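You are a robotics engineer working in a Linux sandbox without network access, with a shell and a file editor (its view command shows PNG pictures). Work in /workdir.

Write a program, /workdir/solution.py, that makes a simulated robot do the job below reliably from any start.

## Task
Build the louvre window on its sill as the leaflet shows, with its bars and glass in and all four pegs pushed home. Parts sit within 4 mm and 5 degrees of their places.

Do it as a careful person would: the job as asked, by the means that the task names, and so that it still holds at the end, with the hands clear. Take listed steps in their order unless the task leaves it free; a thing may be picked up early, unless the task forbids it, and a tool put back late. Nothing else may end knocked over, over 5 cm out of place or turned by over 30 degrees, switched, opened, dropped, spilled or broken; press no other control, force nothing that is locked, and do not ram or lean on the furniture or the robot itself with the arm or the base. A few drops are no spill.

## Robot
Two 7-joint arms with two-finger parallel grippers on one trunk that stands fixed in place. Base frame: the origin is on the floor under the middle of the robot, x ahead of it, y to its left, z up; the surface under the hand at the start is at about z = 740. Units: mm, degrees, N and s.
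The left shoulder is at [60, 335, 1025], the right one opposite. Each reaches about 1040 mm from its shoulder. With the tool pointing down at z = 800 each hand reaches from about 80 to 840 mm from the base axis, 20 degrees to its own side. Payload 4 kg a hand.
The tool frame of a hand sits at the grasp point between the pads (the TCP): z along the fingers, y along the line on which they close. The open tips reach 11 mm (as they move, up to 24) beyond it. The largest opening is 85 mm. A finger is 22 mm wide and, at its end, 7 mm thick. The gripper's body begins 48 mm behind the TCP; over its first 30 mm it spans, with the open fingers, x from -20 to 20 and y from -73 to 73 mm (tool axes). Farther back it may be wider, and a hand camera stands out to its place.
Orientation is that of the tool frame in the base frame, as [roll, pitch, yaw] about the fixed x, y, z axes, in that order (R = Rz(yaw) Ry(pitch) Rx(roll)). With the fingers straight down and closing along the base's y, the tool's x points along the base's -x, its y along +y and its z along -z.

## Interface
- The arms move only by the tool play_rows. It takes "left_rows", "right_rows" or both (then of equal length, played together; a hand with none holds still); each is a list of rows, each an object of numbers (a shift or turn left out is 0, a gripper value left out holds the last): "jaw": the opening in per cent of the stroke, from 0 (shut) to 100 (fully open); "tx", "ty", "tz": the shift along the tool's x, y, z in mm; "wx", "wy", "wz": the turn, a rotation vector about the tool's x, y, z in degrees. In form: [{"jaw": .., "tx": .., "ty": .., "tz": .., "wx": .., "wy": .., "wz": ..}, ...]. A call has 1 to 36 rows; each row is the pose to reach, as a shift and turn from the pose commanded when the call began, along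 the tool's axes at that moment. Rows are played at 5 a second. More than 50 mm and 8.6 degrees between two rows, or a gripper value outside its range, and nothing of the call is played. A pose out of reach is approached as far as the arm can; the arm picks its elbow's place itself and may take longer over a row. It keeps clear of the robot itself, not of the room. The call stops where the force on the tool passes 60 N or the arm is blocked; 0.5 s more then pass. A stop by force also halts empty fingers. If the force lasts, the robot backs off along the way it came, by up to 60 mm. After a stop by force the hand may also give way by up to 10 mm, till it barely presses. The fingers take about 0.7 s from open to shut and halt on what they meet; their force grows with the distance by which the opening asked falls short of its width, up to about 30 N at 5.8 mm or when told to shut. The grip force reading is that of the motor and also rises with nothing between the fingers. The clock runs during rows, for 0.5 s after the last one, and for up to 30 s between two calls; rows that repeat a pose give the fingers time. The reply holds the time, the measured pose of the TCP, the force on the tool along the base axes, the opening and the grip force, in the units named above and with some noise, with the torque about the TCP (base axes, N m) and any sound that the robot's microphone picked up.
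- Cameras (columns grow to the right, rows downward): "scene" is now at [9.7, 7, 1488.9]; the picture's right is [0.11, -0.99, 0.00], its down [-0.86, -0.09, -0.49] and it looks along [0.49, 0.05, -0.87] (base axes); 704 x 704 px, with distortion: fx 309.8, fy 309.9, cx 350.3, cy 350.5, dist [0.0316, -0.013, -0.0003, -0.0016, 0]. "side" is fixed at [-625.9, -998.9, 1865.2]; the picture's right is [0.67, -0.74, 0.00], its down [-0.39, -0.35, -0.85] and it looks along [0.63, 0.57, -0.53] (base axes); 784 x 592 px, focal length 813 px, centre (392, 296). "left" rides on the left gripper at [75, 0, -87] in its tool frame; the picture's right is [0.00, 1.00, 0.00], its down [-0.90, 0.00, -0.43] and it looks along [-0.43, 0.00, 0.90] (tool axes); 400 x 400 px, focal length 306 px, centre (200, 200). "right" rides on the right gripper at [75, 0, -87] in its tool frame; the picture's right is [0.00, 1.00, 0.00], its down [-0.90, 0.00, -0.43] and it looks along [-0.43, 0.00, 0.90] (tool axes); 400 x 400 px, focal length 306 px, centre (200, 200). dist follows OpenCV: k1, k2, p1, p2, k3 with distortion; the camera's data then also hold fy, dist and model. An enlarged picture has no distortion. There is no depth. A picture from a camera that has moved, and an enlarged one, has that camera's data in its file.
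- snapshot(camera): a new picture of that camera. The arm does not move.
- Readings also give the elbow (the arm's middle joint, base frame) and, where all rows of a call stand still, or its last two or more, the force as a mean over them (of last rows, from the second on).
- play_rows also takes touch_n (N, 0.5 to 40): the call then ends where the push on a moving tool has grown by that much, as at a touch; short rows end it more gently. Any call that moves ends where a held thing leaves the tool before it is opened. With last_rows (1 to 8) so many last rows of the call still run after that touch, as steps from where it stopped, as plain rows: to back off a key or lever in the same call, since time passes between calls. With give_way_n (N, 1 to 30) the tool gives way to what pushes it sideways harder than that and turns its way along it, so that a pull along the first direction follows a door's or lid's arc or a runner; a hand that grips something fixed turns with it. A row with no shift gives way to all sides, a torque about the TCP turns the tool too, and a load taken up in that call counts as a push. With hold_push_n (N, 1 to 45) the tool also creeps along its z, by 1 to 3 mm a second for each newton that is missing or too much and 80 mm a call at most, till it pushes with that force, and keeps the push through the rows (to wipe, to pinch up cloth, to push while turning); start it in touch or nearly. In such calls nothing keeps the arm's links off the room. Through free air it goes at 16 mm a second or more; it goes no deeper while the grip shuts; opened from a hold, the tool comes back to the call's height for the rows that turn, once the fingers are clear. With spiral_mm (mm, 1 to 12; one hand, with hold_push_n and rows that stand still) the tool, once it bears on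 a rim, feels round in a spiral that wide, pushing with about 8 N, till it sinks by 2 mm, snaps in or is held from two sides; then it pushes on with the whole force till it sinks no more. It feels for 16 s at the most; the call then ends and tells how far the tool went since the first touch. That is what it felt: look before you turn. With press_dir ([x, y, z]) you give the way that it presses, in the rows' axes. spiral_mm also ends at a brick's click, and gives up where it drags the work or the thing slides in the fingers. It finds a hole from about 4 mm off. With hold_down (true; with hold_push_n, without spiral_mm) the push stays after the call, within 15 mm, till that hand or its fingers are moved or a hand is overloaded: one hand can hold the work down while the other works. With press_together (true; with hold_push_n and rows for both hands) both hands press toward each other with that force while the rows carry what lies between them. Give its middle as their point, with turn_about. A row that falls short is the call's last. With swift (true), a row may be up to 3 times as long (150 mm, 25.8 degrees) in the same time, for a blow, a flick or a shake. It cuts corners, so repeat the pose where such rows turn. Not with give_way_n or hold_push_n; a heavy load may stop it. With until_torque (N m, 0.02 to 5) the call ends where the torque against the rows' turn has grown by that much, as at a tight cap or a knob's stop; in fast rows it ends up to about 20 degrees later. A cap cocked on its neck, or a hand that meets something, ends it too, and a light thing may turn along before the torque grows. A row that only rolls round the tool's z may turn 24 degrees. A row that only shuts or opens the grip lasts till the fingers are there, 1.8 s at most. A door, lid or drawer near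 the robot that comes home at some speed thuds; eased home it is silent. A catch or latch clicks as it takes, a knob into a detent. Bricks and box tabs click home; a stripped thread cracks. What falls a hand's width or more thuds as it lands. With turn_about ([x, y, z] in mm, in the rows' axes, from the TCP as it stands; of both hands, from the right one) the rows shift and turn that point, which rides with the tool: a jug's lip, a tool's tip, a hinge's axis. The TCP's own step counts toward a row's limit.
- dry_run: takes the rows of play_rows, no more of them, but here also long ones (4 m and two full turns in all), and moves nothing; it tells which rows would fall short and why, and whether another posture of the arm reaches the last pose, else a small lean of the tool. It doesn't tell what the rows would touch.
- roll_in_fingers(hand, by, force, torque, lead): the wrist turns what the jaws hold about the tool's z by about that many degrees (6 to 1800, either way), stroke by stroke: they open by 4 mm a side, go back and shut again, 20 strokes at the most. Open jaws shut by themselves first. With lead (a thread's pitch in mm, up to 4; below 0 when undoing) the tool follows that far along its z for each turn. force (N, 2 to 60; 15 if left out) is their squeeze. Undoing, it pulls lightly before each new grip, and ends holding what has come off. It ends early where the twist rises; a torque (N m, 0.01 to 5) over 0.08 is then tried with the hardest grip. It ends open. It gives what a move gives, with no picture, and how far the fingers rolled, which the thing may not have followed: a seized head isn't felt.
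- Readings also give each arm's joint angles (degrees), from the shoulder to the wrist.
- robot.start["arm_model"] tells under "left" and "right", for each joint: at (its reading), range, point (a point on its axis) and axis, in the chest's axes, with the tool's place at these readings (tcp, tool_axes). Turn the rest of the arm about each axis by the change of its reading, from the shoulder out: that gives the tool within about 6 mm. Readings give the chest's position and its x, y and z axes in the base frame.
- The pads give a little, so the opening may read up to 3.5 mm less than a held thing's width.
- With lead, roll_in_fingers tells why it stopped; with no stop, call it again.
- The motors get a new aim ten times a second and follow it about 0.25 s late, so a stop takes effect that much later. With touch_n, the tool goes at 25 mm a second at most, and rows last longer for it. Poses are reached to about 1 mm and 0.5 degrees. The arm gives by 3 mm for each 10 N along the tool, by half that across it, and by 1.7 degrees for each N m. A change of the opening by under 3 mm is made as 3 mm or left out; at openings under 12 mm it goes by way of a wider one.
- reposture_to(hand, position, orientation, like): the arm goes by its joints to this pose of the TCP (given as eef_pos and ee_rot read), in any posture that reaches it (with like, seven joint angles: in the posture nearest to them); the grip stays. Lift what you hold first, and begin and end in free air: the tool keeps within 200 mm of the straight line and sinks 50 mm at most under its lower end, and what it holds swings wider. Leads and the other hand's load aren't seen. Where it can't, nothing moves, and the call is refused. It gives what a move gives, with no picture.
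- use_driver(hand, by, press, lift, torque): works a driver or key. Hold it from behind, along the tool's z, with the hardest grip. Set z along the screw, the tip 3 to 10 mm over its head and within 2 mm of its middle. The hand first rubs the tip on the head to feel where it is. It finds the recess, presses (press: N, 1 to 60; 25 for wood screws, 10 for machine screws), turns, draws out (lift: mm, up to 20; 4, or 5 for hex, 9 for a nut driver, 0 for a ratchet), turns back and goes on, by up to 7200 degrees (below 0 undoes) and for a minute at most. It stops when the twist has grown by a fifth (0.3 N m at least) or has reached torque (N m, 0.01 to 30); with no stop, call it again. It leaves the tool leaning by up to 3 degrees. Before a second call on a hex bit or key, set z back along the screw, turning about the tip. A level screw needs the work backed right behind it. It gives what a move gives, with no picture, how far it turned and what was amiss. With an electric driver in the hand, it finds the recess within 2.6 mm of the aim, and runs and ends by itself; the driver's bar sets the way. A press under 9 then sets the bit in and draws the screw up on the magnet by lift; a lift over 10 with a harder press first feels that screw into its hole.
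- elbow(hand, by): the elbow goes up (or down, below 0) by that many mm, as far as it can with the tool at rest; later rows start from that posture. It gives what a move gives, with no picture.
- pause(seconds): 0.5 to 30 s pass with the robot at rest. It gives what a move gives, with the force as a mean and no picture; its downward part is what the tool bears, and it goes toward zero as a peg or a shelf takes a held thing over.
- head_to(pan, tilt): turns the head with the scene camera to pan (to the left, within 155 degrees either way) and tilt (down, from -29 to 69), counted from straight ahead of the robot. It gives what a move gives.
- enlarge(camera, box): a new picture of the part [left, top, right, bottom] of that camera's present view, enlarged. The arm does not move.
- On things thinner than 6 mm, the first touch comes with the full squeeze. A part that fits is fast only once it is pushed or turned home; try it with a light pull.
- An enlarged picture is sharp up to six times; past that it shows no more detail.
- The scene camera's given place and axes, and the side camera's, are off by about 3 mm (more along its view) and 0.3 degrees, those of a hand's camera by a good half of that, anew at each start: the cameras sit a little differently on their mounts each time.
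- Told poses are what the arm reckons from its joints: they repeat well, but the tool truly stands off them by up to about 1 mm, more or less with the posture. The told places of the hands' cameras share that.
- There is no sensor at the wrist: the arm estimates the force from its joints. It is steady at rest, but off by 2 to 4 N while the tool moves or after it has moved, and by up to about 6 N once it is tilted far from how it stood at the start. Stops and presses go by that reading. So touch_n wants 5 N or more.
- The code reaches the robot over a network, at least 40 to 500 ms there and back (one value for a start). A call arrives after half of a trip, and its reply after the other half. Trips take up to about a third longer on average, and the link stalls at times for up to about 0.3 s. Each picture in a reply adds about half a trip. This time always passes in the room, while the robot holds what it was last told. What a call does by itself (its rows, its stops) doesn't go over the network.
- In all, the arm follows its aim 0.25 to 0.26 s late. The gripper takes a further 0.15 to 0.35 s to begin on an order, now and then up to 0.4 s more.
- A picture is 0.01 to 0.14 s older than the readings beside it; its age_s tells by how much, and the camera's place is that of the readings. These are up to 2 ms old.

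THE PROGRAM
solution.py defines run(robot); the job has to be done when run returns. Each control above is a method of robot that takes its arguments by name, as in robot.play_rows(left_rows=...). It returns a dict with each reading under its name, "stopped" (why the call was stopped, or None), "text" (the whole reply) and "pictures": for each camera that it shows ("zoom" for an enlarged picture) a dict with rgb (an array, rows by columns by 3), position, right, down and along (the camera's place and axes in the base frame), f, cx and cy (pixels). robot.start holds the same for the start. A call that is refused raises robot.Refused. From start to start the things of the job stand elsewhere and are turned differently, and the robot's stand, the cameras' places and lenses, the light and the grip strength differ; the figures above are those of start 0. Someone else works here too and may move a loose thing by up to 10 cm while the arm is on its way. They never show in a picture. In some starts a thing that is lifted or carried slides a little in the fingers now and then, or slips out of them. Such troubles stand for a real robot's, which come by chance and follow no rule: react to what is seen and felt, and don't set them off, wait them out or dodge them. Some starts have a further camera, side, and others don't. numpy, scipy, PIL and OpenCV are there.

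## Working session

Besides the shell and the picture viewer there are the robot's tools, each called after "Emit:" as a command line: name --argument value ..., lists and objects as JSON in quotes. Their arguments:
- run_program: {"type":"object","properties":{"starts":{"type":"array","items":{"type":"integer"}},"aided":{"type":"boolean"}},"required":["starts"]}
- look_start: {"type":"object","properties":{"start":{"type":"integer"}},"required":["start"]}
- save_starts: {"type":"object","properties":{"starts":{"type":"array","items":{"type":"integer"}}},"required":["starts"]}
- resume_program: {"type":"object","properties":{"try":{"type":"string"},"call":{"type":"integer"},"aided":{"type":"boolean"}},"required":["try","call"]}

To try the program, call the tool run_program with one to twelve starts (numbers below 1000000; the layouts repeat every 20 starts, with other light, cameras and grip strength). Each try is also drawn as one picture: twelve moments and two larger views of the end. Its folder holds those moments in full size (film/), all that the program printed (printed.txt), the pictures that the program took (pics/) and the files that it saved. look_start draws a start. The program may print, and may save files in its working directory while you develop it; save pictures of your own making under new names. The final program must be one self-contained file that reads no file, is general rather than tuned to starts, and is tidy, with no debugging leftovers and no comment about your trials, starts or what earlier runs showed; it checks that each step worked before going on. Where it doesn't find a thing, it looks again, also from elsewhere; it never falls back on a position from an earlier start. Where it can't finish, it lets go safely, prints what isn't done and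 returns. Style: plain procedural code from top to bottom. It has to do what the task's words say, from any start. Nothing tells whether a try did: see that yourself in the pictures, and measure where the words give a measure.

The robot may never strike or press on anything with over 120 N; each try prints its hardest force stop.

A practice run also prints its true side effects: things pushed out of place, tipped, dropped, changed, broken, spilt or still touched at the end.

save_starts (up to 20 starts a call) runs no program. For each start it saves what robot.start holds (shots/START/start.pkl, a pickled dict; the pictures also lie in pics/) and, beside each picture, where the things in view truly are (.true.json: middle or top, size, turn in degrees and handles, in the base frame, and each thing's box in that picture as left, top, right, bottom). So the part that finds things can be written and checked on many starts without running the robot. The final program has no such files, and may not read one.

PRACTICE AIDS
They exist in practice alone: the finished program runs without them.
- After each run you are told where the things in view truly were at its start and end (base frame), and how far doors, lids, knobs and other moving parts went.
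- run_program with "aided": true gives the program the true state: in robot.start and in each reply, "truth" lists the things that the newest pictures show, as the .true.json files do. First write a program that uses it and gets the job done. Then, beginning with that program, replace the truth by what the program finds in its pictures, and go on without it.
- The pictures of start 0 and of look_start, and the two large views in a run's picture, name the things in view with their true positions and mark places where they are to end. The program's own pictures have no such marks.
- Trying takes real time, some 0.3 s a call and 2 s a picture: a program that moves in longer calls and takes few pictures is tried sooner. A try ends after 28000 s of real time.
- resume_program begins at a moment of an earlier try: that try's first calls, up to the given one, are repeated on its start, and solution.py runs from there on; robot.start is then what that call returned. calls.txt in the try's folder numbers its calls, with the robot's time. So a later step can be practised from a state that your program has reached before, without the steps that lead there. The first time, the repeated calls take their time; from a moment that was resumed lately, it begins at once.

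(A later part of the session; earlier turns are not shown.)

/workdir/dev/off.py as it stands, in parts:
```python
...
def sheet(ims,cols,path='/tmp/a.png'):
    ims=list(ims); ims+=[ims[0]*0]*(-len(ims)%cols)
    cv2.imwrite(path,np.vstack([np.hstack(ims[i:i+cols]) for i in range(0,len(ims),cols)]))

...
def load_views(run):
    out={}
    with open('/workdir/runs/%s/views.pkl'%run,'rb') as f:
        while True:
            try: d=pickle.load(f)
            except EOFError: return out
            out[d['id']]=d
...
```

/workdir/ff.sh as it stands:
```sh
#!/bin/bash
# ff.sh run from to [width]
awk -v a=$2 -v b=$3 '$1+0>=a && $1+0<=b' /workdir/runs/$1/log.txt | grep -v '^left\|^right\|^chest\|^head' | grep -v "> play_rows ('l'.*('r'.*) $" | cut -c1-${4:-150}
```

```bash
cd /workdir; ./ff.sh 078_start110 60 153 170 | grep -v "time_s\|hunt" | tail -42; ./ff.sh 078_start110 228 275 170 | grep -v "time_s" | head -22
```

```text
89 in [1.26 0.16 1.28 -0.22 -0.20 -0.30] [-1.6 -1.2 5.4]
92    > play_rows ('r', '[590.1 46.0 991.7]', '[-5.2 0.1 5.4]', 10.1) 
95 SHORT right [-0.5 -1.4 5.8 0.4 -0.1 -0.2] [25.5, 41.7, -37.3, 59.6, 43.1, 75.0, 119.2] 0
97 spot sill [97] [595.3 44.0 780.0][0.00 -0.00 -17.49] [-0.0 0.0 -0.0 -0.0 -0.0 0.0] 0.97
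97 inspect bar 97 [0.0 -0.0 0.0 0.3 1.2 -0.0] [0.97] True
97 ==== SAVE bar4_0 call 97
99 spot bar rack [99] [528.4 -221.9 780.0][-0.00 -0.00 0.08] [0.0 0.0 0.0 0.0 -0.0 0.0] 0.97
101 grip bar [-1.1 -1.9 -0.2] [-20.1, 23.6, -43.2, 99.2, 25.1, 43.0, 162.6]
103    > play_rows ('r', '[570.3 -222.6 1049.6]', '[-0.2 -0.3 -0.8]', 0.0) stopped in row 5 (right hand): the held thing left the tool
104 TROUBLE the bar slipped out of the fingers
104 ==== SAVE trouble104 call 104
109 spot sill [109] [595.3 44.0 780.0][0.00 -0.00 -17.48] [0.0 0.0 -0.0 -0.0 -0.0 0.0] 0.97
109 inspect bar 109 [-0.0 0.0 -0.0 -1.7 -0.8 -0.0] [0.25] True
110 spot sill [110] [595.3 44.0 780.0][0.00 -0.00 -17.49] [0.0 -0.0 -0.0 -0.0 -0.0 -0.0] 0.97
110 inspect bar 110 [-0.0 0.0 -0.0 -1.7 -1.1 -0.0] [0.29] True
110 ==== SAVE bar4_1 call 110
111 spot bar rack [111] [528.5 -221.2 780.0][-0.00 -0.00 0.05] [0.1 0.7 0.0 -0.0 -0.0 -0.0] 0.95
112 spot bar rack [112] [528.5 -221.1 780.0][-0.00 -0.00 0.04] [0.1 0.1 -0.0 -0.0 0.0 -0.0] 0.99
113 spot peg block [113] [441.7 -353.8 777.0][0.00 -0.00 -27.57] [-0.1 0.1 -0.0 0.0 -0.0 0.0] 0.85
114 spot peg block [114] [441.6 -353.9 777.0][0.00 -0.00 -27.57] [-0.0 -0.1 -0.0 -0.0 -0.0 -0.0] 0.96
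115 spot jamb stand [115] [462.4 307.7 780.0][0.00 0.00 -1.81] [-0.1 -0.1 -0.0 0.0 0.0 0.0] 0.86
116 spot jamb stand [116] [462.4 307.6 780.0][0.00 0.00 -1.88] [0.0 -0.0 -0.0 0.0 0.0 -0.1] 0.97
124 reposture right [-29.7, 13.9, -24.9, 67.4, 5.7, 100.1, 156.2] [141.9, -384.0, 1434.1]
125     -> [-49.3, 20.2, -59.4, 66.7, 17.6, 102.2, 145.5] [145.0, -441.8, 1422.1] [450.2 -410.2 1180.1][179.90 -0.10 150.20]
132 recognise [576.6 -218.1 899.8][57.42 87.07 -152.89] [0.92 0.92 0.58 0.58] [0.96 0.80 1.00 0.30]
133 plan right 11 True 0 10 [581.8 -215.4 1014.7][-179.33 19.14 -165.07] 1
136 near [0.95 0.80 1.00 0.30 0.80]
138 seize [-0.3 0.3 -0.2 0.2 -0.2 -0.3]
138 grip bar [-0.4 -1.1 -1.1] [-25.3, 30.4, -58.7, 90.9, 36.4, 56.6, 153.6]
142 spot sill [142] [595.4 44.0 780.0][0.00 -0.00 -17.48] [0.0 0.0 -0.0 -0.0 -0.0 0.0] 0.97
142 ==== SAVE bar4_2 call 142
146 sight [145, 146] [1.5 0.7 7.3 0.0 1.8 -0.0] held [1.00] [1.00 0.99] anchors [1.00 0.99] ['[0.1 0.6 -0.1]', '[-0.1 -0.0 0.1]']
149 sight [148, 149] [0.6 0.1 5.8 0.1 -0.2 -0.0] held [0.98] [1.00 0.96] anchors [1.00 1.00] ['[-0.1 0.4 -0.1]', '[-0.1 -0.0 0.0]']
150    > play_rows ('r', '[566.8 6.5 1047.3]', '[-0.4 -1.1 7.4]', 10.1) 
150 SHORT right [-3.0 1.1 -6.2 -0.1 -0.7 0.2] [17.1, 35.8, -46.5, 72.4, 48.5, 71.9, 111.4] 0
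151    > play_rows ('r', '[562.3 5.4 1047.0]', '[-0.5 -0.7 15.4]', 10.1) 
151 SHORT right [-1.9 0.6 -6.4 -0.4 -0.6 0.1] [16.7, 34.9, -46.6, 74.2, 48.6, 70.6, 110.4] 0
152    > play_rows ('r', '[560.5 4.4 1045.3]', '[-1.0 -1.0 22.0]', 10.1) 
152 SHORT right [-2.1 1.2 -4.5 -0.1 -0.2 -0.0] [16.5, 34.5, -46.6, 75.2, 48.7, 69.9, 109.9] 0
152 lined [0.91 1.52 5.03] [0.62 -1.55 -0.07] [16.5, 34.5, -46.6, 75.2, 48.7, 69.9, 109.9]
152 in [0.86 1.55 40.03 0.62 -1.55 -0.07] [-1.0 -1.0 22.0]
153    > play_rows ('r', '[561.4 4.4 1031.0]', '[-1.0 -1.3 0.7]', 10.1) stopped in row 11 (right hand): TOUCH
228 spot peg block [228] [441.6 -353.9 777.0][0.00 -0.00 -27.57] [-0.0 -0.1 -0.0 -0.0 -0.0 0.0] 0.96
228 ==== SAVE peg1_0 call 228
229 spot head rail [229] [403.6 61.2 772.0][-0.00 -0.00 6.32] [-0.1 0.0 -0.0 -0.0 -0.0 -0.0] 0.98
230 spot head rail [230] [403.7 61.2 772.0][-0.00 -0.00 6.34] [0.2 0.0 -0.0 -0.0 0.0 0.0] 1.00
231 spot jamb stand [231] [462.4 307.6 780.0][0.00 0.00 -2.07] [0.3 0.4 -0.0 -0.0 0.0 0.0] 0.89
232 spot jamb stand [232] [462.5 307.7 780.0][0.00 0.00 -1.97] [0.1 0.0 -0.0 -0.0 0.0 0.1] 0.98
234 spot head rail [234] [403.7 61.0 772.0][-0.00 -0.00 6.32] [-0.1 -0.2 -0.0 -0.0 0.0 -0.0] 1.00
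236 grip head rail [-0.2 -0.6 1.0] [13.0, 42.1, -26.3, 115.9, 25.1, 19.1, 28.5]
241    > play_rows ('l', '[462.4 308.0 805.9]', '[1.1 0.0 -3.7]', 58.1) stopped in row 10 (left hand): TOUCH
246 spot head rail [246] [461.8 308.6 812.0][-0.00 0.00 -89.86] [-0.7 -0.7 -0.0 -0.0 0.0 0.1] 0.99
247 spot head rail [247] [461.7 308.7 812.0][-0.00 -0.00 -89.86] [-0.1 -0.1 -0.0 -0.0 -0.0 -0.0] 1.00
248 spot head rail [248] [461.7 308.6 812.0][-0.00 0.00 -89.85] [0.1 -0.0 -0.0 -0.0 0.0 0.0] 0.99
249 spot head rail [249] [461.7 308.7 812.0][-0.00 0.00 -89.86] [-0.1 0.0 -0.0 -0.0 -0.0 -0.0] 1.00
250 spot jamb stand [250] [462.4 308.2 780.0][0.00 0.00 -2.08] [-0.2 0.6 -0.0 0.0 0.0 -0.1] 0.77
251 spot jamb stand [251] [462.3 308.0 780.0][0.00 0.00 -2.10] [-0.1 -0.2 -0.0 0.0 0.0 -0.0] 0.98
253 spot head rail [253] [461.7 308.2 812.0][-0.00 0.00 -89.83] [0.4 0.0 -0.0 -0.0 -0.0 0.0] 0.96
255 grip head rail [0.2 0.9 0.3] [-30.9, 55.1, -57.9, 99.8, 45.0, 66.6, 136.3]
260    > play_rows ('l', '[462.5 308.0 805.1]', '[-0.2 -0.3 -2.1]', 58.1) stopped in row 9 (left hand): TOUCH
265 spot head rail [265] [462.9 308.6 812.0][-0.00 -0.00 -89.57] [-0.1 0.2 -0.0 -0.0 -0.0 0.3] 0.99
266 spot head rail [266] [463.0 308.7 812.0][-0.00 -0.00 -89.57] [-0.1 0.0 -0.0 -0.0 -0.0 -0.0] 1.00
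267 spot head rail [267] [463.1 308.6 812.0][-0.00 -0.00 -89.55] [0.1 0.2 -0.0 -0.0 -0.0 0.0] 0.99
268 spot head rail [268] [462.9 308.7 812.0][-0.00 -0.00 -89.57] [-0.1 -0.2 -0.0 -0.0 -0.0 -0.0] 1.00
```

```bash
cd /workdir; grep -n "TROUBLE\|left the tool" runs/078_start115/log.txt | cut -c1-200; grep -h "spot sill" runs/078_start115/log.txt | tail -1; grep -H "left the tool" runs/0[3-7]*/log.txt | grep ">" | sed 's/runs.//; s/.log.txt//; s/stopped in//; s/: the held.*//; s/ > play_rows//' | awk '!s[$3 $4 $5 $6]++' | cut -c1-150
```

```text
93:161    > play_rows ('l', '[452.8 206.4 1051.8]', '[-3.1 0.4 1.5]', 0.0) stopped in row 18 (left hand): the held thing left the tool
95:162 TROUBLE the jamb slipped out of the fingers
168 spot sill [168] [558.4 59.8 780.0][-0.00 0.00 -8.20] [0.0 0.0 0.0 0.0 0.0 -0.0] 0.99
035_start55:76    ('r', '[544.4 61.4 1060.5]', '[-1.1 0.3 -0.4]', 0.0)  row 9 (right hand)
038_start57:42    ('r', '[374.5 -198.5 1062.5]', '[0.8 -0.4 1.2]', 0.0)  row 6 (right hand)
038_start59:201    ('l', '[501.8 310.3 959.3]', '[0.8 -0.1 -0.8]', 0.0)  row 4 (left hand)
040_start78:58    ('r', '[546.4 -216.1 1048.9]', '[-1.8 0.0 -1.1]', 0.0)  row 5 (right hand)
040_start78:210    ('l', '[412.0 43.8 1100.2]', '[0.9 -1.8 0.9]', 5.6)  row 10 (left hand)
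040_start78:274    ('r', '[419.3 80.2 957.3]', '[1.4 0.6 -0.8]', 31.2)  row 28 (right hand)
041_start62:179    ('l', '[504.1 107.8 1100.9]', '[-0.6 0.2 -0.6]', 0.0)  row 12 (left hand)
041_start62:210    ('l', '[446.0 89.4 1098.1]', '[-1.2 0.9 -0.1]', 0.0)  row 12 (left hand)
041_start63:244    ('l', '[536.7 50.7 812.2]', '[0.5 1.3 1.3]', 0.0)  row 2 (left hand)
043_start68:81    ('r', '[556.2 15.6 1046.7]', '[-0.2 -1.2 1.4]', 0.0)  row 2 (right hand)
043_start69:83    ('r', '[531.8 -32.5 1048.8]', '[0.3 1.3 0.8]', 0.0)  row 3 (right hand)
045_start71:136    ('l', '[486.0 205.8 1056.3]', '[0.2 0.1 -0.6]', 0.0)  row 11 (left hand)
049_start55:193    ('l', '[505.7 322.0 978.5]', '[0.5 0.0 0.1]', 36.5)  row 4 (left hand)
050_start86:145    ('l', '[459.2 326.9 1053.1]', '[-1.7 -0.7 1.5]', 0.0)  row 5 (left hand)
050_start96:81    ('r', '[481.3 -209.7 1062.1]', '[-0.9 -0.1 0.5]', 0.0)  row 6 (right hand)
068_start86:17    ('l', '[371.0 35.4 811.1]', '[-0.8 -1.0 1.1]', 11.2)  row 4 (left hand)
071_start102:404    ('l', '[625.4 513.2 905.1]', '[-0.3 1.0 -0.4]', 0.0)  row 7 (left hand)
078_start110:103    ('r', '[570.3 -222.6 1049.6]', '[-0.2 -0.3 -0.8]', 0.0)  row 5 (right hand)
078_start110:501    ('l', '[462.0 292.3 851.9]', '[-0.1 -0.3 2.1]', 47.6)  row 5 (left hand)
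078_start111:563    ('r', '[456.5 192.9 1095.5]', '[3.4 -1.9 0.4]', 0.0)  row 4 (right hand)
078_start111:580    ('r', '[390.5 183.9 1074.5]', '[0.7 -0.9 0.7]', 0.0)  row 3 (right hand)
078_start111:597    ('r', '[347.3 159.0 1072.7]', '[1.5 -1.0 0.8]', 0.0)  row 3 (right hand)
078_start111:614    ('r', '[306.5 127.2 1073.3]', '[0.6 -1.5 -0.3]', 0.0)  row 3 (right hand)
078_start111:631    ('r', '[268.9 85.2 1072.2]', '[0.9 -1.1 0.2]', 0.0)  row 3 (right hand)
078_start111:648    ('r', '[244.0 35.0 1070.7]', '[1.3 -1.4 0.2]', 0.0)  row 4 (right hand)
078_start111:665    ('r', '[223.2 -21.0 1070.5]', '[0.2 -0.3 -0.3]', 0.0)  row 3 (right hand)
078_start111:682    ('r', '[215.8 -81.5 1070.4]', '[1.0 -1.2 0.1]', 0.0)  row 4 (right hand)
078_start111:705    ('r', '[219.5 -146.7 1070.1]', '[-0.3 -0.1 0.8]', 0.0)  row 4 (right hand)
078_start114:121    ('r', '[597.4 -214.4 1048.8]', '[-0.2 2.3 -0.4]', 0.0)  row 5 (right hand)
078_start115:161    ('l', '[452.8 206.4 1051.8]', '[-3.1 0.4 1.5]', 0.0)  row 18 (left hand)
078_start119:62    ('r', '[571.6 105.3 1059.3]', '[0.4 -2.0 -0.4]', 0.0)  row 10 (right hand)
```

```bash
cd /workdir; ./ff.sh 078_start119 20 125 170 | grep -v "time_s\|hunt\|spot\|lined\|reposture\|  -> " | tail -32; ./ff.sh 078_start119 395 470 170 | grep -v "time_s\|hunt\|spot\|reposture\|  -> " | head -50
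```

```text
38 grip bar [0.6 0.3 0.2] [-50.9, 15.9, -79.7, 118.1, 29.8, 40.2, 151.9]
40 STRAIN right [15.2]
41 STRAIN right [15.2]
44 sight [43, 44] [-1.2 -0.1 0.1 0.4 0.4 -0.2] held [1.00] [1.00 1.00] anchors [1.00 1.00] ['[-0.0 -0.1 -0.2]', '[0.0 -0.0 0.2]']
46 in [0.09 -0.37 34.79 -0.28 0.08 -0.08] [1.2 0.5 -2.5]
47 in [1.44 0.04 0.50 -0.19 -0.12 -0.14] [-0.5 -1.8 3.3]
55 inspect bar 55 [0.0 0.0 0.0 0.6 1.1 -0.0] [1.00] True
55 ==== SAVE bar2_0 call 55
59 grip bar [0.5 -0.7 0.2] [-34.8, 16.8, -60.9, 112.1, 26.4, 40.2, 156.7]
62    > play_rows ('r', '[571.6 105.3 1059.3]', '[0.4 -2.0 -0.4]', 0.0) stopped in row 10 (right hand): the held thing left the tool
63 TROUBLE the bar slipped out of the fingers
63 ==== SAVE trouble63 call 63
68 inspect bar 68 [0.0 -0.1 -0.0 -1.7 -0.5 -0.0] [0.78] True
68 ==== SAVE bar3_0 call 68
72 grip bar [-0.5 -0.9 -0.2] [-23.6, 19.7, -48.8, 105.5, 25.7, 41.8, 157.7]
78 sight [77, 78] [-0.4 0.2 -0.2 -0.0 0.1 0.0] held [1.00] [1.00 1.00] anchors [0.97 1.00] ['[-0.0 -0.3 -0.1]', '[-0.3 -0.2 0.3]']
81 in [0.68 -0.34 34.84 -0.34 -0.05 -0.12] [1.2 -1.9 -1.7]
82 in [0.76 0.19 0.24 -0.34 -0.15 -0.12] [1.5 -1.7 5.2]
89 inspect bar 89 [0.0 0.0 0.0 0.2 1.2 -0.0] [0.97] True
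89 ==== SAVE bar4_0 call 89
93 grip bar [0.5 -2.0 -0.4] [-16.3, 23.4, -41.0, 98.9, 25.9, 43.3, 157.6]
99 sight [98, 99] [-2.1 0.1 0.5 0.2 0.4 -0.1] held [1.00] [1.00 1.00] anchors [0.98 1.00] ['[0.1 -0.4 -0.0]', '[-0.2 -0.2 0.1]']
101 in [0.11 -0.37 35.31 -0.03 -0.17 -0.21] [2.7 -1.4 -3.0]
102    > play_rows ('r', '[557.9 18.3 991.9]', '[0.0 -0.6 0.7]', 10.0) stopped in row 21 (right hand): TOUCH
103 in [-0.06 0.04 0.41 -0.03 -0.17 -0.31] [0.1 -0.7 0.6]
111 inspect bar 111 [0.0 0.0 0.0 -0.0 1.3 0.0] [0.98] True
111 ==== SAVE bar5_0 call 111
115 grip bar [0.0 -0.8 0.9] [-10.3, 26.9, -34.1, 91.7, 24.5, 45.3, 159.5]
121 sight [120, 121] [-1.0 -0.1 -0.1 0.1 0.2 -0.1] held [1.00] [1.00 1.00] anchors [1.00 1.00] ['[0.2 -0.5 0.0]', '[-0.2 -0.1 0.0]']
123 in [-0.15 0.43 34.77 0.09 -0.19 -0.01] [1.9 -2.0 -1.3]
124    > play_rows ('r', '[552.2 -24.9 992.0]', '[2.0 -3.3 6.2]', 10.0) 
124 in [0.30 0.64 0.28 0.00 -0.29 0.06] [2.0 -3.3 6.2]
395 in [-0.41 -0.72 22.29 -0.07 0.09 0.05] [-1.8 -0.8 -0.8]
399 sight [398, 399] [2.5 0.1 0.4 0.0 -0.3 0.3] held [0.93] [1.00 0.90] anchors [0.85 0.84 0.13 0.69 0.00 0.93] ['[-0.1 -0.8 -0.1]', '[-0.0 0.2 -0.1]']
401 lined [0.06 0.42 -0.20] [0.41 -0.01 0.23] [4.9, 20.0, -46.5, 110.9, 53.3, 43.0, 13.1]
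401 in [-0.09 0.42 76.32 0.41 -0.01 0.23] [-0.4 1.6 -2.9]
402    > play_rows ('l', '[508.2 75.3 932.7]', '[-1.7 0.7 -2.9]', 4.9) stopped in row 31 (left hand): TOUCH
403 in [-1.54 -0.64 22.06 0.50 0.49 0.18] [-2.4 -0.2 -3.0]
407 sight [406, 407] [2.1 -0.0 0.7 -0.0 0.1 0.0] held [0.93] [0.98 0.90] anchors [0.83 0.82 0.19 0.67 0.00 0.93] ['[-0.1 -0.6 -0.0]', '[-0.1 0.0 -0.0]']
410 lined [-0.11 0.27 -0.19] [-0.41 0.29 0.01] [4.1, 19.3, -45.8, 111.2, 51.6, 41.5, 15.3]
410 in [-0.21 0.26 76.40 -0.41 0.29 0.01] [-0.3 1.5 -2.2]
411    > play_rows ('l', '[507.9 78.0 934.0]', '[-2.7 0.9 0.1]', 4.9) stopped in row 31 (left hand): TOUCH
412 in [-0.99 -0.24 22.69 -0.10 0.39 -0.05] [-2.9 0.4 -0.5]
416 sight [415, 416] [1.9 -0.0 0.7 -0.0 0.0 0.0] held [0.92] [0.98 0.88] anchors [0.80 0.80 0.23 0.67 0.00 0.93] ['[-0.1 -0.5 0.0]', '[-0.2 0.0 0.0]']
418 lined [-0.27 0.17 0.23] [0.04 0.39 -0.05] [5.1, 19.0, -44.6, 111.0, 50.9, 41.9, 15.9]
418 in [-0.14 0.13 76.84 0.04 0.39 -0.05] [-0.3 2.2 -2.7]
419    > play_rows ('l', '[512.7 78.8 926.4]', '[-2.0 -0.3 -2.0]', 4.9) stopped in row 36 (left hand): TOUCH
420 in [-1.08 -0.31 13.25 0.17 0.59 -0.01] [-2.0 -0.3 -2.8]
421 TROUBLE the glass blade does not go in
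421 ==== SAVE trouble421 call 421
426 ==== SAVE glass_blade2_1 call 426
428 check 428 0.84 304 0.88
432 sight [431, 432] [1.7 0.2 18.3 -0.0 0.3 -0.9] held [0.85 0.90] [0.96 0.85] anchors [0.77 0.84 0.22 0.65 0.00 0.92] ['[0.0 -0.7 -0.1]', '[-0.2 -0.2 0.1]']
435 sight [434, 435] [3.1 -0.0 0.3 0.0 -0.6 0.5] held [0.89] [1.00 0.82] anchors [0.77 0.81 0.38 0.68 0.00 0.90] ['[-0.0 -0.3 0.2]', '[-0.2 -0.1 0.1]']
438 lined [0.08 0.11 -0.29] [0.08 0.20 -0.12] [2.9, 16.0, -46.0, 111.2, 46.8, 42.2, 20.2]
438 in [-0.09 0.12 76.21 0.08 0.20 -0.12] [0.5 -1.2 -2.4]
440    > play_rows ('l', '[509.1 83.6 933.2]', '[-4.4 1.2 -2.9]', 4.9) stopped in row 5 (left hand): TOUCH
441 in [-1.51 -1.25 2.58 -0.03 0.40 0.28] [-3.9 -0.1 -3.2]
445 inspect glass blade 445 [2.6 -1.5 0.0 0.0 1.1 0.0] [0.65] 0.00
446 inspect glass blade 446 [2.5 -1.4 0.0 0.1 1.1 0.0] [0.67] 0.00
446 ==== SAVE glass_blade2_2 call 446
469 recognise [514.0 99.4 842.9][17.72 11.90 -84.94] [0.58 0.60 0.60 0.58 0.56 0.73 0.65 0.59] [0.69 0.70 0.27 0.98]
```

```bash
cd /workdir; python - <<'E'
import cv2,numpy as np
ims=[cv2.resize(cv2.imread('runs/078_start119/ov%04d.jpg'%i),(560,560)) for i in (68,89,398,399,431,445)]
cv2.imwrite('/tmp/a.png',np.vstack([np.hstack(ims[:3]),np.hstack(ims[3:])]))
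E
grep -h "inspect bar" runs/0[5-7]*/log.txt | awk '{print $(NF-1)}' | sort | uniq -c | tr '\n' ' '; ./ff.sh 078_start119 350 396 170 | grep -v "time_s\|hunt\|reposture\|  -> " | head -40
```

```text
      1 [0.16]       1 [0.18]       1 [0.23]       1 [0.25]       2 [0.29]       1 [0.78]       1 [0.94]       2 [0.96]      16 [0.97]      20 [0.98]      21 [0.99]      49 [1.00] 350 spot sill [350] [580.0 60.9 780.0][-0.00 -0.00 -6.61] [0.1 0.4 -0.0 -0.0 0.0 0.1] 0.93
350 inspect peg 350 [-0.5 0.4 -0.0 0.0 -0.0 -0.2] [0.98] 1.00
350 ==== SAVE glass_blade1_0 call 350
352 spot rack of glass [352] [617.7 436.9 750.0][-0.00 0.00 -4.83] [0.0 1.5 -0.0 -0.0 0.0 -0.0] 0.97
354 grip glass blade [0.9 2.3 -1.0] [-22.3, 50.5, -27.6, 79.2, 25.1, 56.4, -6.0]
358 check 358 0.84 304 0.96
362 sight [361, 362] [-0.5 -0.2 1.0 -0.0 0.3 -0.1] held [1.00] [1.00 1.00] anchors [0.87 0.98 0.10 0.00 0.00 0.93] ['[0.2 -0.7 0.3]', '[0.1 0.1 -0.3]']
363 lined [-0.03 0.06 -0.19] [0.07 -0.09 -0.21] [12.6, 27.6, -39.5, 116.0, 69.6, 38.2, -4.7]
363 in [-0.13 0.06 76.35 0.07 -0.09 -0.21] [-1.7 0.4 -2.5]
365 in [0.41 -1.34 -2.07 -0.24 -0.19 -0.15] [-2.8 -0.2 2.4]
369 spot sill [369] [580.0 60.9 780.0][-0.00 -0.00 -6.61] [-0.0 0.1 -0.0 -0.0 -0.0 0.0] 0.92
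369 inspect glass blade 369 [-1.1 -2.2 0.0 0.1 -0.5 0.0] [1.00] 0.88
369 ==== SAVE glass_blade2_0 call 369
371 spot rack of glass [371] [618.3 437.2 750.0][-0.00 0.00 -4.77] [0.6 0.3 -0.0 -0.0 0.0 0.1] 1.00
373 grip glass blade [0.3 0.7 1.1] [-25.1, 51.4, -27.4, 76.9, 25.4, 57.7, -2.2]
377 check 377 0.86 304 0.91
381 sight [380, 381] [2.2 0.1 3.8 0.0 0.1 0.0] held [1.00] [1.00 1.00] anchors [0.82 0.93 0.27 0.66 0.05 0.93] ['[-0.1 -0.7 0.1]', '[0.0 0.2 -0.1]']
384 lined [-0.14 0.20 -0.09] [-0.38 0.30 0.16] [4.7, 20.9, -47.2, 110.5, 53.8, 43.3, 12.7]
384 in [-0.18 0.18 76.50 -0.38 0.30 0.16] [0.2 1.3 -4.0]
385    > play_rows ('l', '[500.4 72.2 946.7]', '[-1.0 -1.3 -2.4]', 5.1) stopped in row 22 (left hand): TOUCH
386 in [-0.84 0.27 40.73 -0.30 0.30 0.11] [-1.1 -0.8 -2.3]
390 sight [389, 390] [2.2 0.2 2.0 0.0 -0.1 -0.3] held [0.97] [1.00 0.95] anchors [0.88 0.84 0.27 0.64 0.00 0.93] ['[-0.0 -0.5 0.3]', '[0.0 0.1 -0.1]']
393 lined [0.03 -0.23 -0.11] [0.15 -0.01 0.04] [4.6, 20.7, -47.6, 110.7, 54.4, 43.8, 12.3]
393 in [-0.00 -0.23 76.38 0.15 -0.01 0.04] [0.6 0.1 -1.0]
394    > play_rows ('l', '[508.3 72.3 931.9]', '[-1.0 -0.6 -1.7]', 4.9) stopped in row 32 (left hand): TOUCH
395 in [-0.41 -0.72 22.29 -0.07 0.09 0.05] [-1.8 -0.8 -0.8]
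```

View /tmp/a.png

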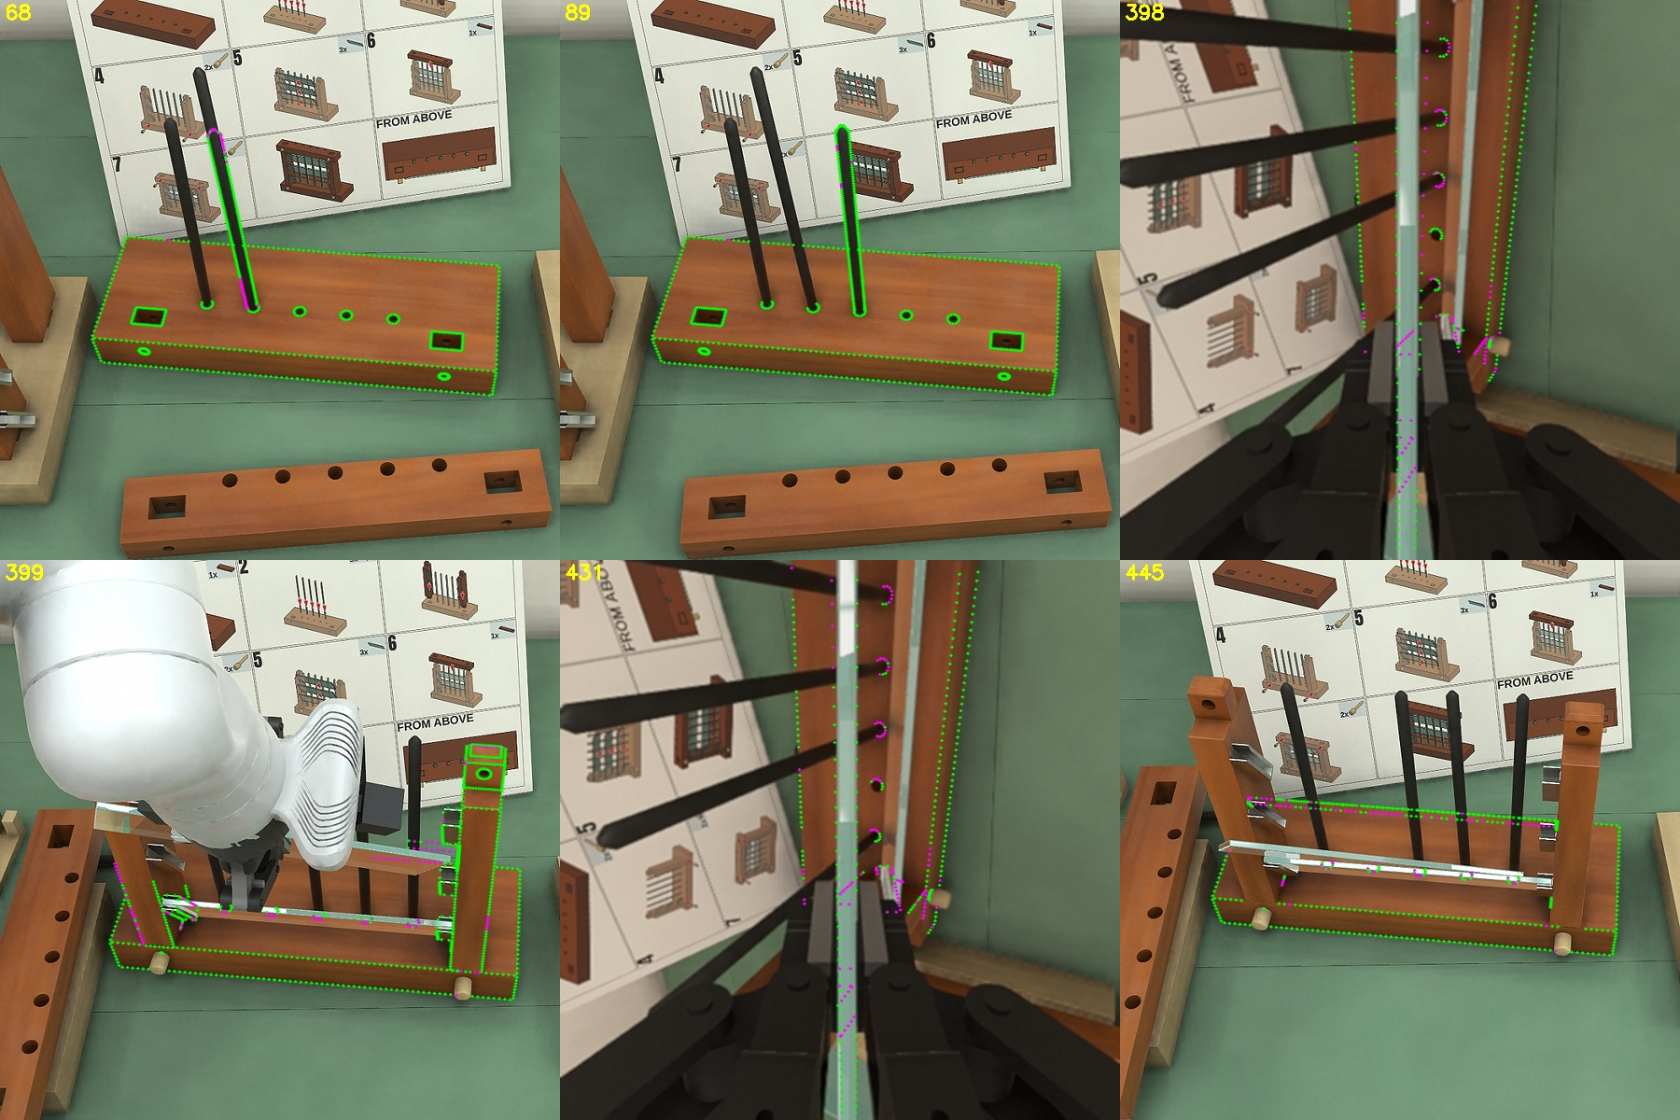

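```bash
cd /workdir; python - <<'E'
import cv2,numpy as np,pickle,sys
exec(open('/workdir/dev/off.py').read())
V=load_views('078_start119')
ims=[cv2.resize(cv2.imread('runs/078_start119/ov%04d.jpg'%i),(660,660)) for i in (371,381,432)]+[cv2.resize(cv2.imdecode(V[i]['rgb'],1),(660,660)) for i in (362,381,432)]
cv2.imwrite('/tmp/a.png',np.vstack([np.hstack(ims[:3]),np.hstack(ims[3:])]))
E
```

```text
(no output)
```

View /tmp/a.png

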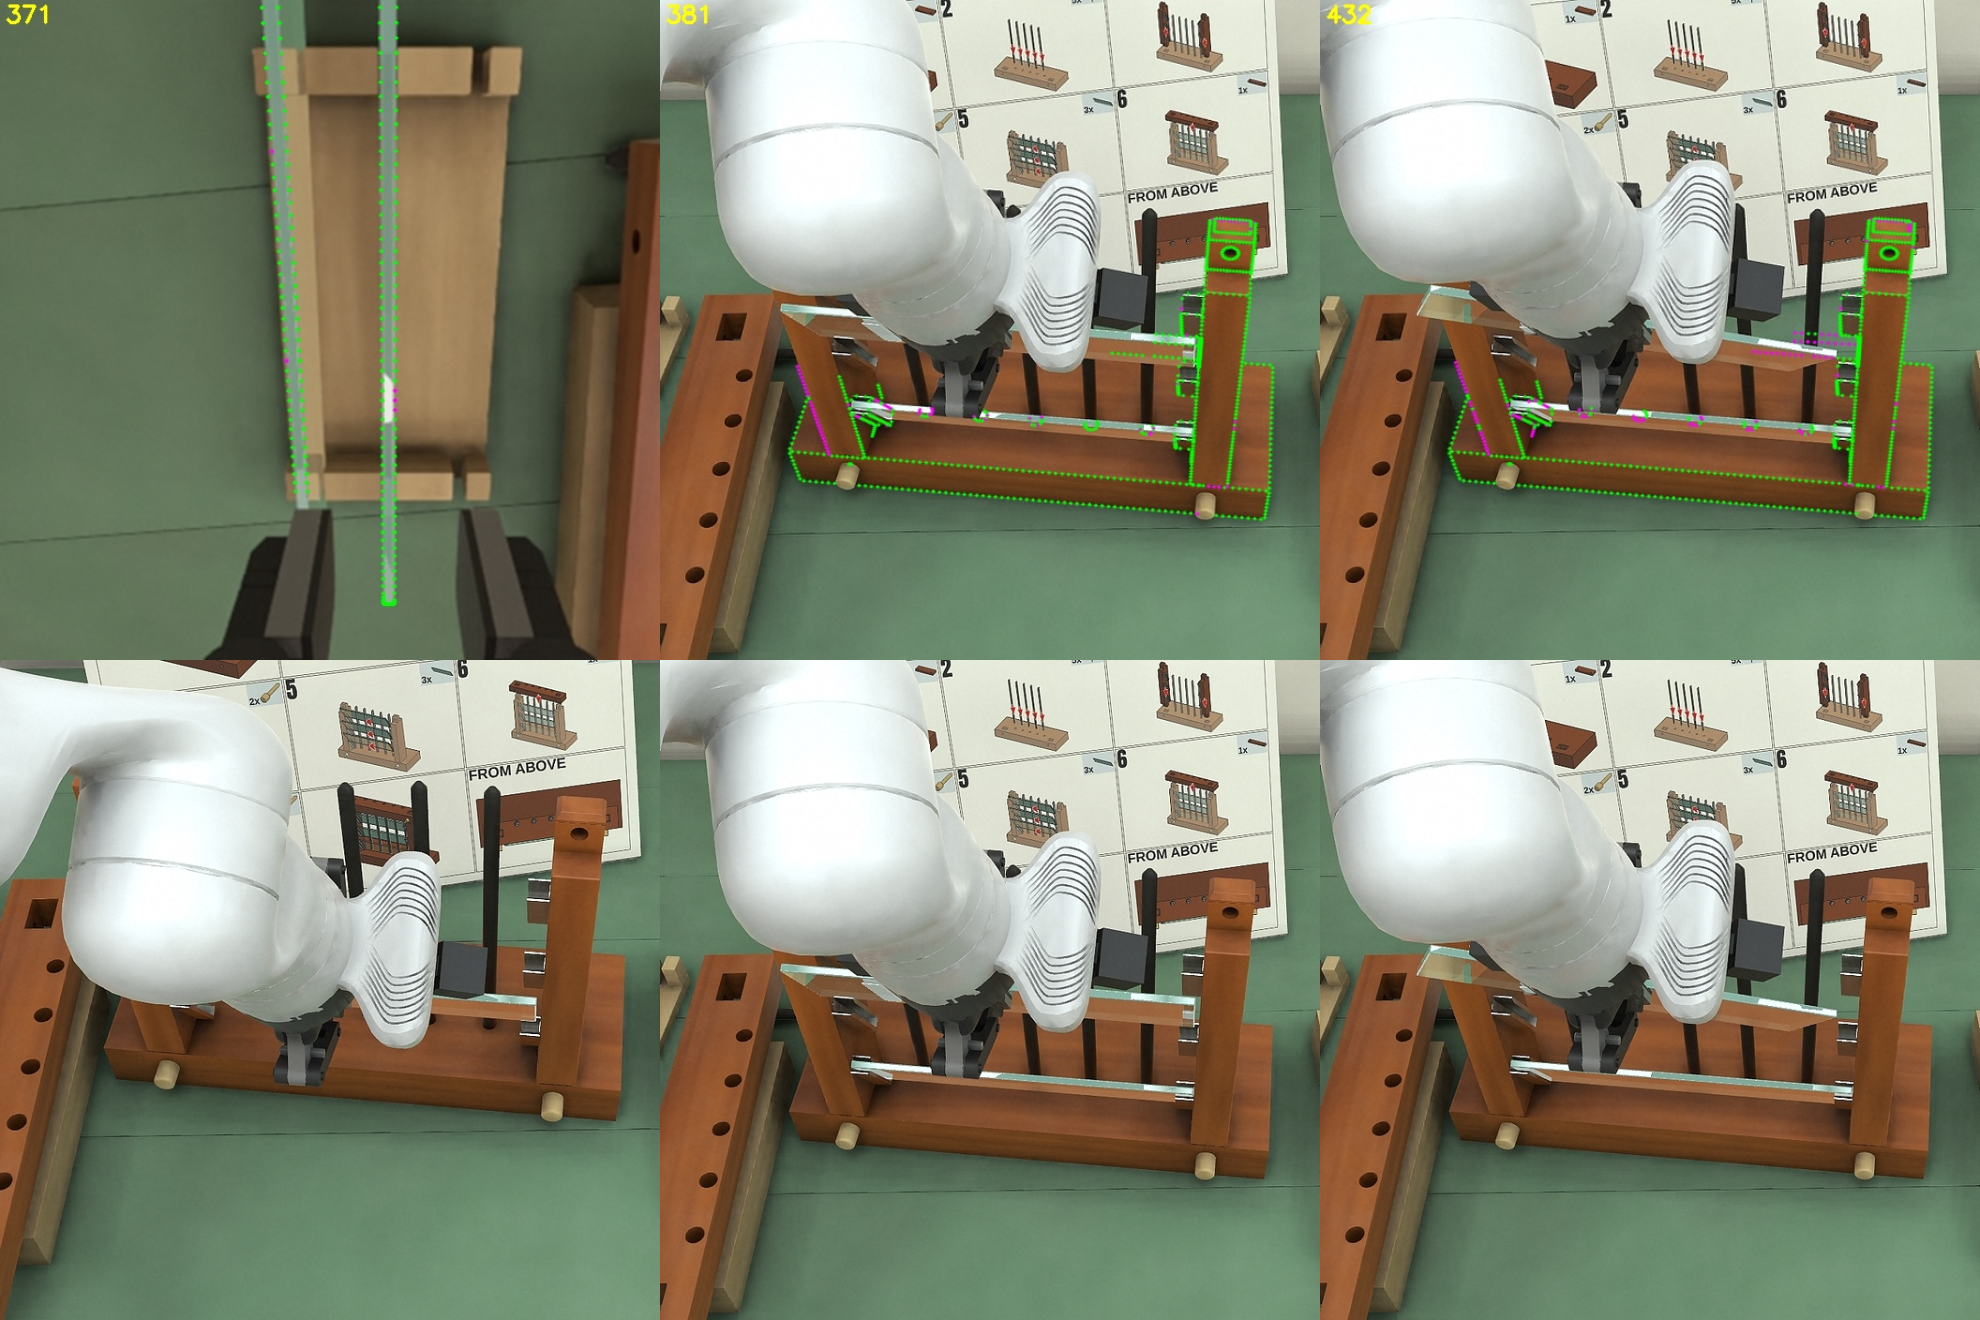

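```bash
cd /workdir; for d in runs/04[0-9]* runs/050* runs/071* runs/078*; do [ -f $d/log.txt ] && awk -v d=$(basename $d) '/SAVE/{if($4!~/trouble/) s=$4} s~/glass/&&$2=="sight"{printf "%s%s,%s,%s]", substr(s,12,1), $5,$7,$9; n++} $2=="in" && s~/glass/ {x=$5+0; if (x<70) printf ">%.0f ", x} /inspect glass/{printf "I%s,%s | ", $7, $(NF-1)} END{if(n) print d}' $d/log.txt; done | cut -c1-260
```

```text
1[0.2,2.6,0.1]>-2 I-0.2,0.0] | 2[1.1,2.1,0.1]>-3 I-0.1,-0.3] | 3[0.3,0.5,0.2]>-2 I0.0,-0.0] | 040_start61
1[-1.3,2.1,0.1]>-3 I-0.6,0.0] | 2[-1.2,1.2,0.1]>-3 I0.0,-0.0] | 3[-1.2,0.1,0.1]>-1 I0.6,-0.0] | 040_start77
I1.6,0.2] | 2[1.3,-0.2,-0.5]>-1 I-1.2,0.1] | I2.0,-1.1] | I1.9,-1.1] | I1.6,-1.1] | I1.8,-1.3] | I1.8,-1.1] | I1.9,-1.1] | I1.6,-1.2] | I2.0,-1.0] | I-0.3,-1.1] | 043_start66
1[-0.0,0.8,-0.4]>-2 I0.4,0.0] | 2[-0.6,3.1,-0.6]>2 I0.0,0.3] | 3[-1.4,2.2,-0.3]>-3 I0.3,0.0] | 045_start22
1[0.9,0.7,0.2]>-2 I0.1,-0.0] | 2[2.2,-0.0,-0.2]>-2 I0.6,-0.0] | 3[0.2,0.3,0.9]>-2 I0.4,-0.0] | 045_start55
1[-0.3,1.9,0.3]>-3 I0.4,-0.0] | 2[-1.6,2.8,-0.0]>-4 I-1.0,-0.3] | 3[-2.0,14.4,-0.6]3[-0.5,2.0,0.1]>-4 I-1.7,-0.0] | 045_start71
1[-0.0,1.7,-0.1]>-3 I0.7,[1.00] | 2[0.0,1.2,-0.4]>-3 I0.5,[1.00] | 3[0.0,1.7,-0.4]>-4 I0.8,[0.99] | 050_start80
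1[0.5,2.1,-0.2]>-4 I-0.7,[1.00] | 2[0.7,1.9,0.1]>-4 I-0.1,[0.99] | 3[-0.3,0.4,0.1]>-2 I-0.7,[0.99] | 050_start81
1[0.0,1.3,-0.3]>-2 I-0.6,[1.00] | 2[1.4,3.7,-0.5]>-0 I-1.1,[0.99] | 3[0.9,0.2,-0.3]>-1 I-0.8,[1.00] | 050_start86
1[-0.0,1.6,-0.3]>-2 I-0.5,[0.99] | 2[-0.0,2.7,0.0]>-4 I1.3,[0.99] | 3[-0.4,1.1,0.0]>-2 I-0.9,[0.99] | 050_start92
1[-0.5,2.2,0.1]>-3 I-0.2,[0.99] | 2[-1.3,1.9,0.1]>-3 I-0.1,[0.99] | 3[-1.6,1.2,0.2]>-2 I-0.5,[0.99] | 050_start93
1[-2.0,0.6,-0.3]>-2 I0.7,[0.99] | 2[-2.4,6.3,-0.0]>-1 I-0.4,[0.98] | 3[-2.2,6.3,0.1]>-2 I-0.9,[0.92] | 050_start96
1[-1.8,1.1,0.3]>-2 I-1.6,[0.99] | 2[-0.3,2.1,0.4]>-3 I0.2,[1.00] | 3[-0.9,1.0,0.1]>-2 I0.8,[1.00] | 071_start100
1[-0.0,0.6,-0.2]>-2 I1.8,[0.98] | 2[-0.0,1.1,-0.0]>-3 I0.1,[0.99] | 3[-0.2,1.4,-0.3]>-2 I0.0,[0.99] | 071_start101
1[0.0,0.7,-0.2]>-2 I0.2,[0.99] | 2[0.1,0.7,-0.1]>-2 I-0.9,[0.99] | I-0.1,[0.54] | I1.4,[0.56] | 3[0.3,-2.1,1.6]>-2 I0.3,[0.99] | 071_start102
1[0.0,0.8,-0.2]>-2 I-0.9,[0.99] | 2[0.3,2.1,0.2]>-3 I0.2,[0.99] | 3[-0.2,2.3,0.1]>-3 I-0.2,[0.99] | 071_start103
1[-0.5,2.2,-0.6]>-3 I-1.5,[0.92] | 2[-0.3,1.2,-0.3]>-2 I0.4,[1.00] | 3[-0.6,0.3,-0.6]>-1 I-1.6,[1.00] | 071_start104
1[1.2,1.2,-0.0]>-2 I1.1,[0.99] | 2[1.3,1.0,0.1]>-2 I-0.8,[1.00] | 3[0.8,0.6,-0.0]>-2 I1.2,[0.99] | 071_start105
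1[-0.4,1.5,0.6]>-3 I0.8,[1.00] | 2[-0.1,2.1,0.2]>-3 I-0.1,[1.00] | 3[-0.8,4.4,0.1]>-0 I-0.2,[0.99] | 071_start106
1[-0.3,1.5,0.3]>-3 I-0.1,[1.00] | 2[-0.9,1.6,0.1]>-3 I-0.6,[1.00] | 3[-0.8,1.4,0.1]>-3 I0.2,[0.99] | 071_start107
1[1.7,-0.2,-0.3]>-1 I-1.0,[0.99] | 2[1.0,3.1,-0.5]>0 I-2.0,[0.99] | 3[1.0,5.5,-0.2]>-1 I0.7,[1.00] | 078_start108
1[0.5,2.1,0.3]>-4 I-0.7,[1.00] | 2[0.0,3.2,0.2]>-4 I-0.6,[1.00] | 3[-0.8,-0.7,0.1]>-1 I0.3,[0.99] | 078_start109
1[-2.3,2.8,-0.6]>2 I-1.6,[1.00] | 2[-1.3,3.8,0.3]>1 I-1.4,[1.00] | 3[-1.4,8.0,0.1]3[-0.3,1.4,-0.1]>-2 I0.4,[1.00] | 078_start111
1[-0.6,2.3,0.6]>-4 I1.3,[0.92] | 2[-0.9,4.5,0.1]>-1 I0.7,[0.92] | 3[-0.7,-0.6,0.2]>-1 I0.1,[0.92] | 078_start114
1[-0.5,1.0,0.3]>-2 I-2.2,[1.00] | 2[2.2,3.8,0.1]>41 2[2.2,2.0,-0.1]>22 2[2.5,0.4,-0.3]>22 2[2.1,0.7,0.1]>23 2[1.9,0.7,0.0]>13 2[1.7,18.3,0.3]2[3.1,0.3,-0.6]>3 I-1.5,[0.65] | I-1.4,[0.67] | 2[-9.9,0.0,2.0]2[0.9,-0.6,0.8]>-4 I0.4,[1.00] | 078_start119
```

```bash
cd /workdir; cat > dev/t37.py <<'E'
exec(open('/workdir/dev/off.py').read())
import re
ims=[]
for run in sys.argv[1:]:
    s=None
    for l in open('/workdir/runs/%s/log.txt'%run):
        if 'SAVE' in l: s=l.split()[3]
        m=re.match(r'\d+ sight \[(\d+), (\d+)\]',l)
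        if m and s.startswith('glass') and s.endswith('_0'):
            ims.append(cv2.resize(cv2.imread('/workdir/runs/%s/ov%04d.jpg'%(run,int(m[2]))),(600,600))[150:480]); s='x'
sheet(ims,3)
E
python dev/t37.py 078_start108 078_start111 050_start96 071_start105
```

```text
(no output)
```

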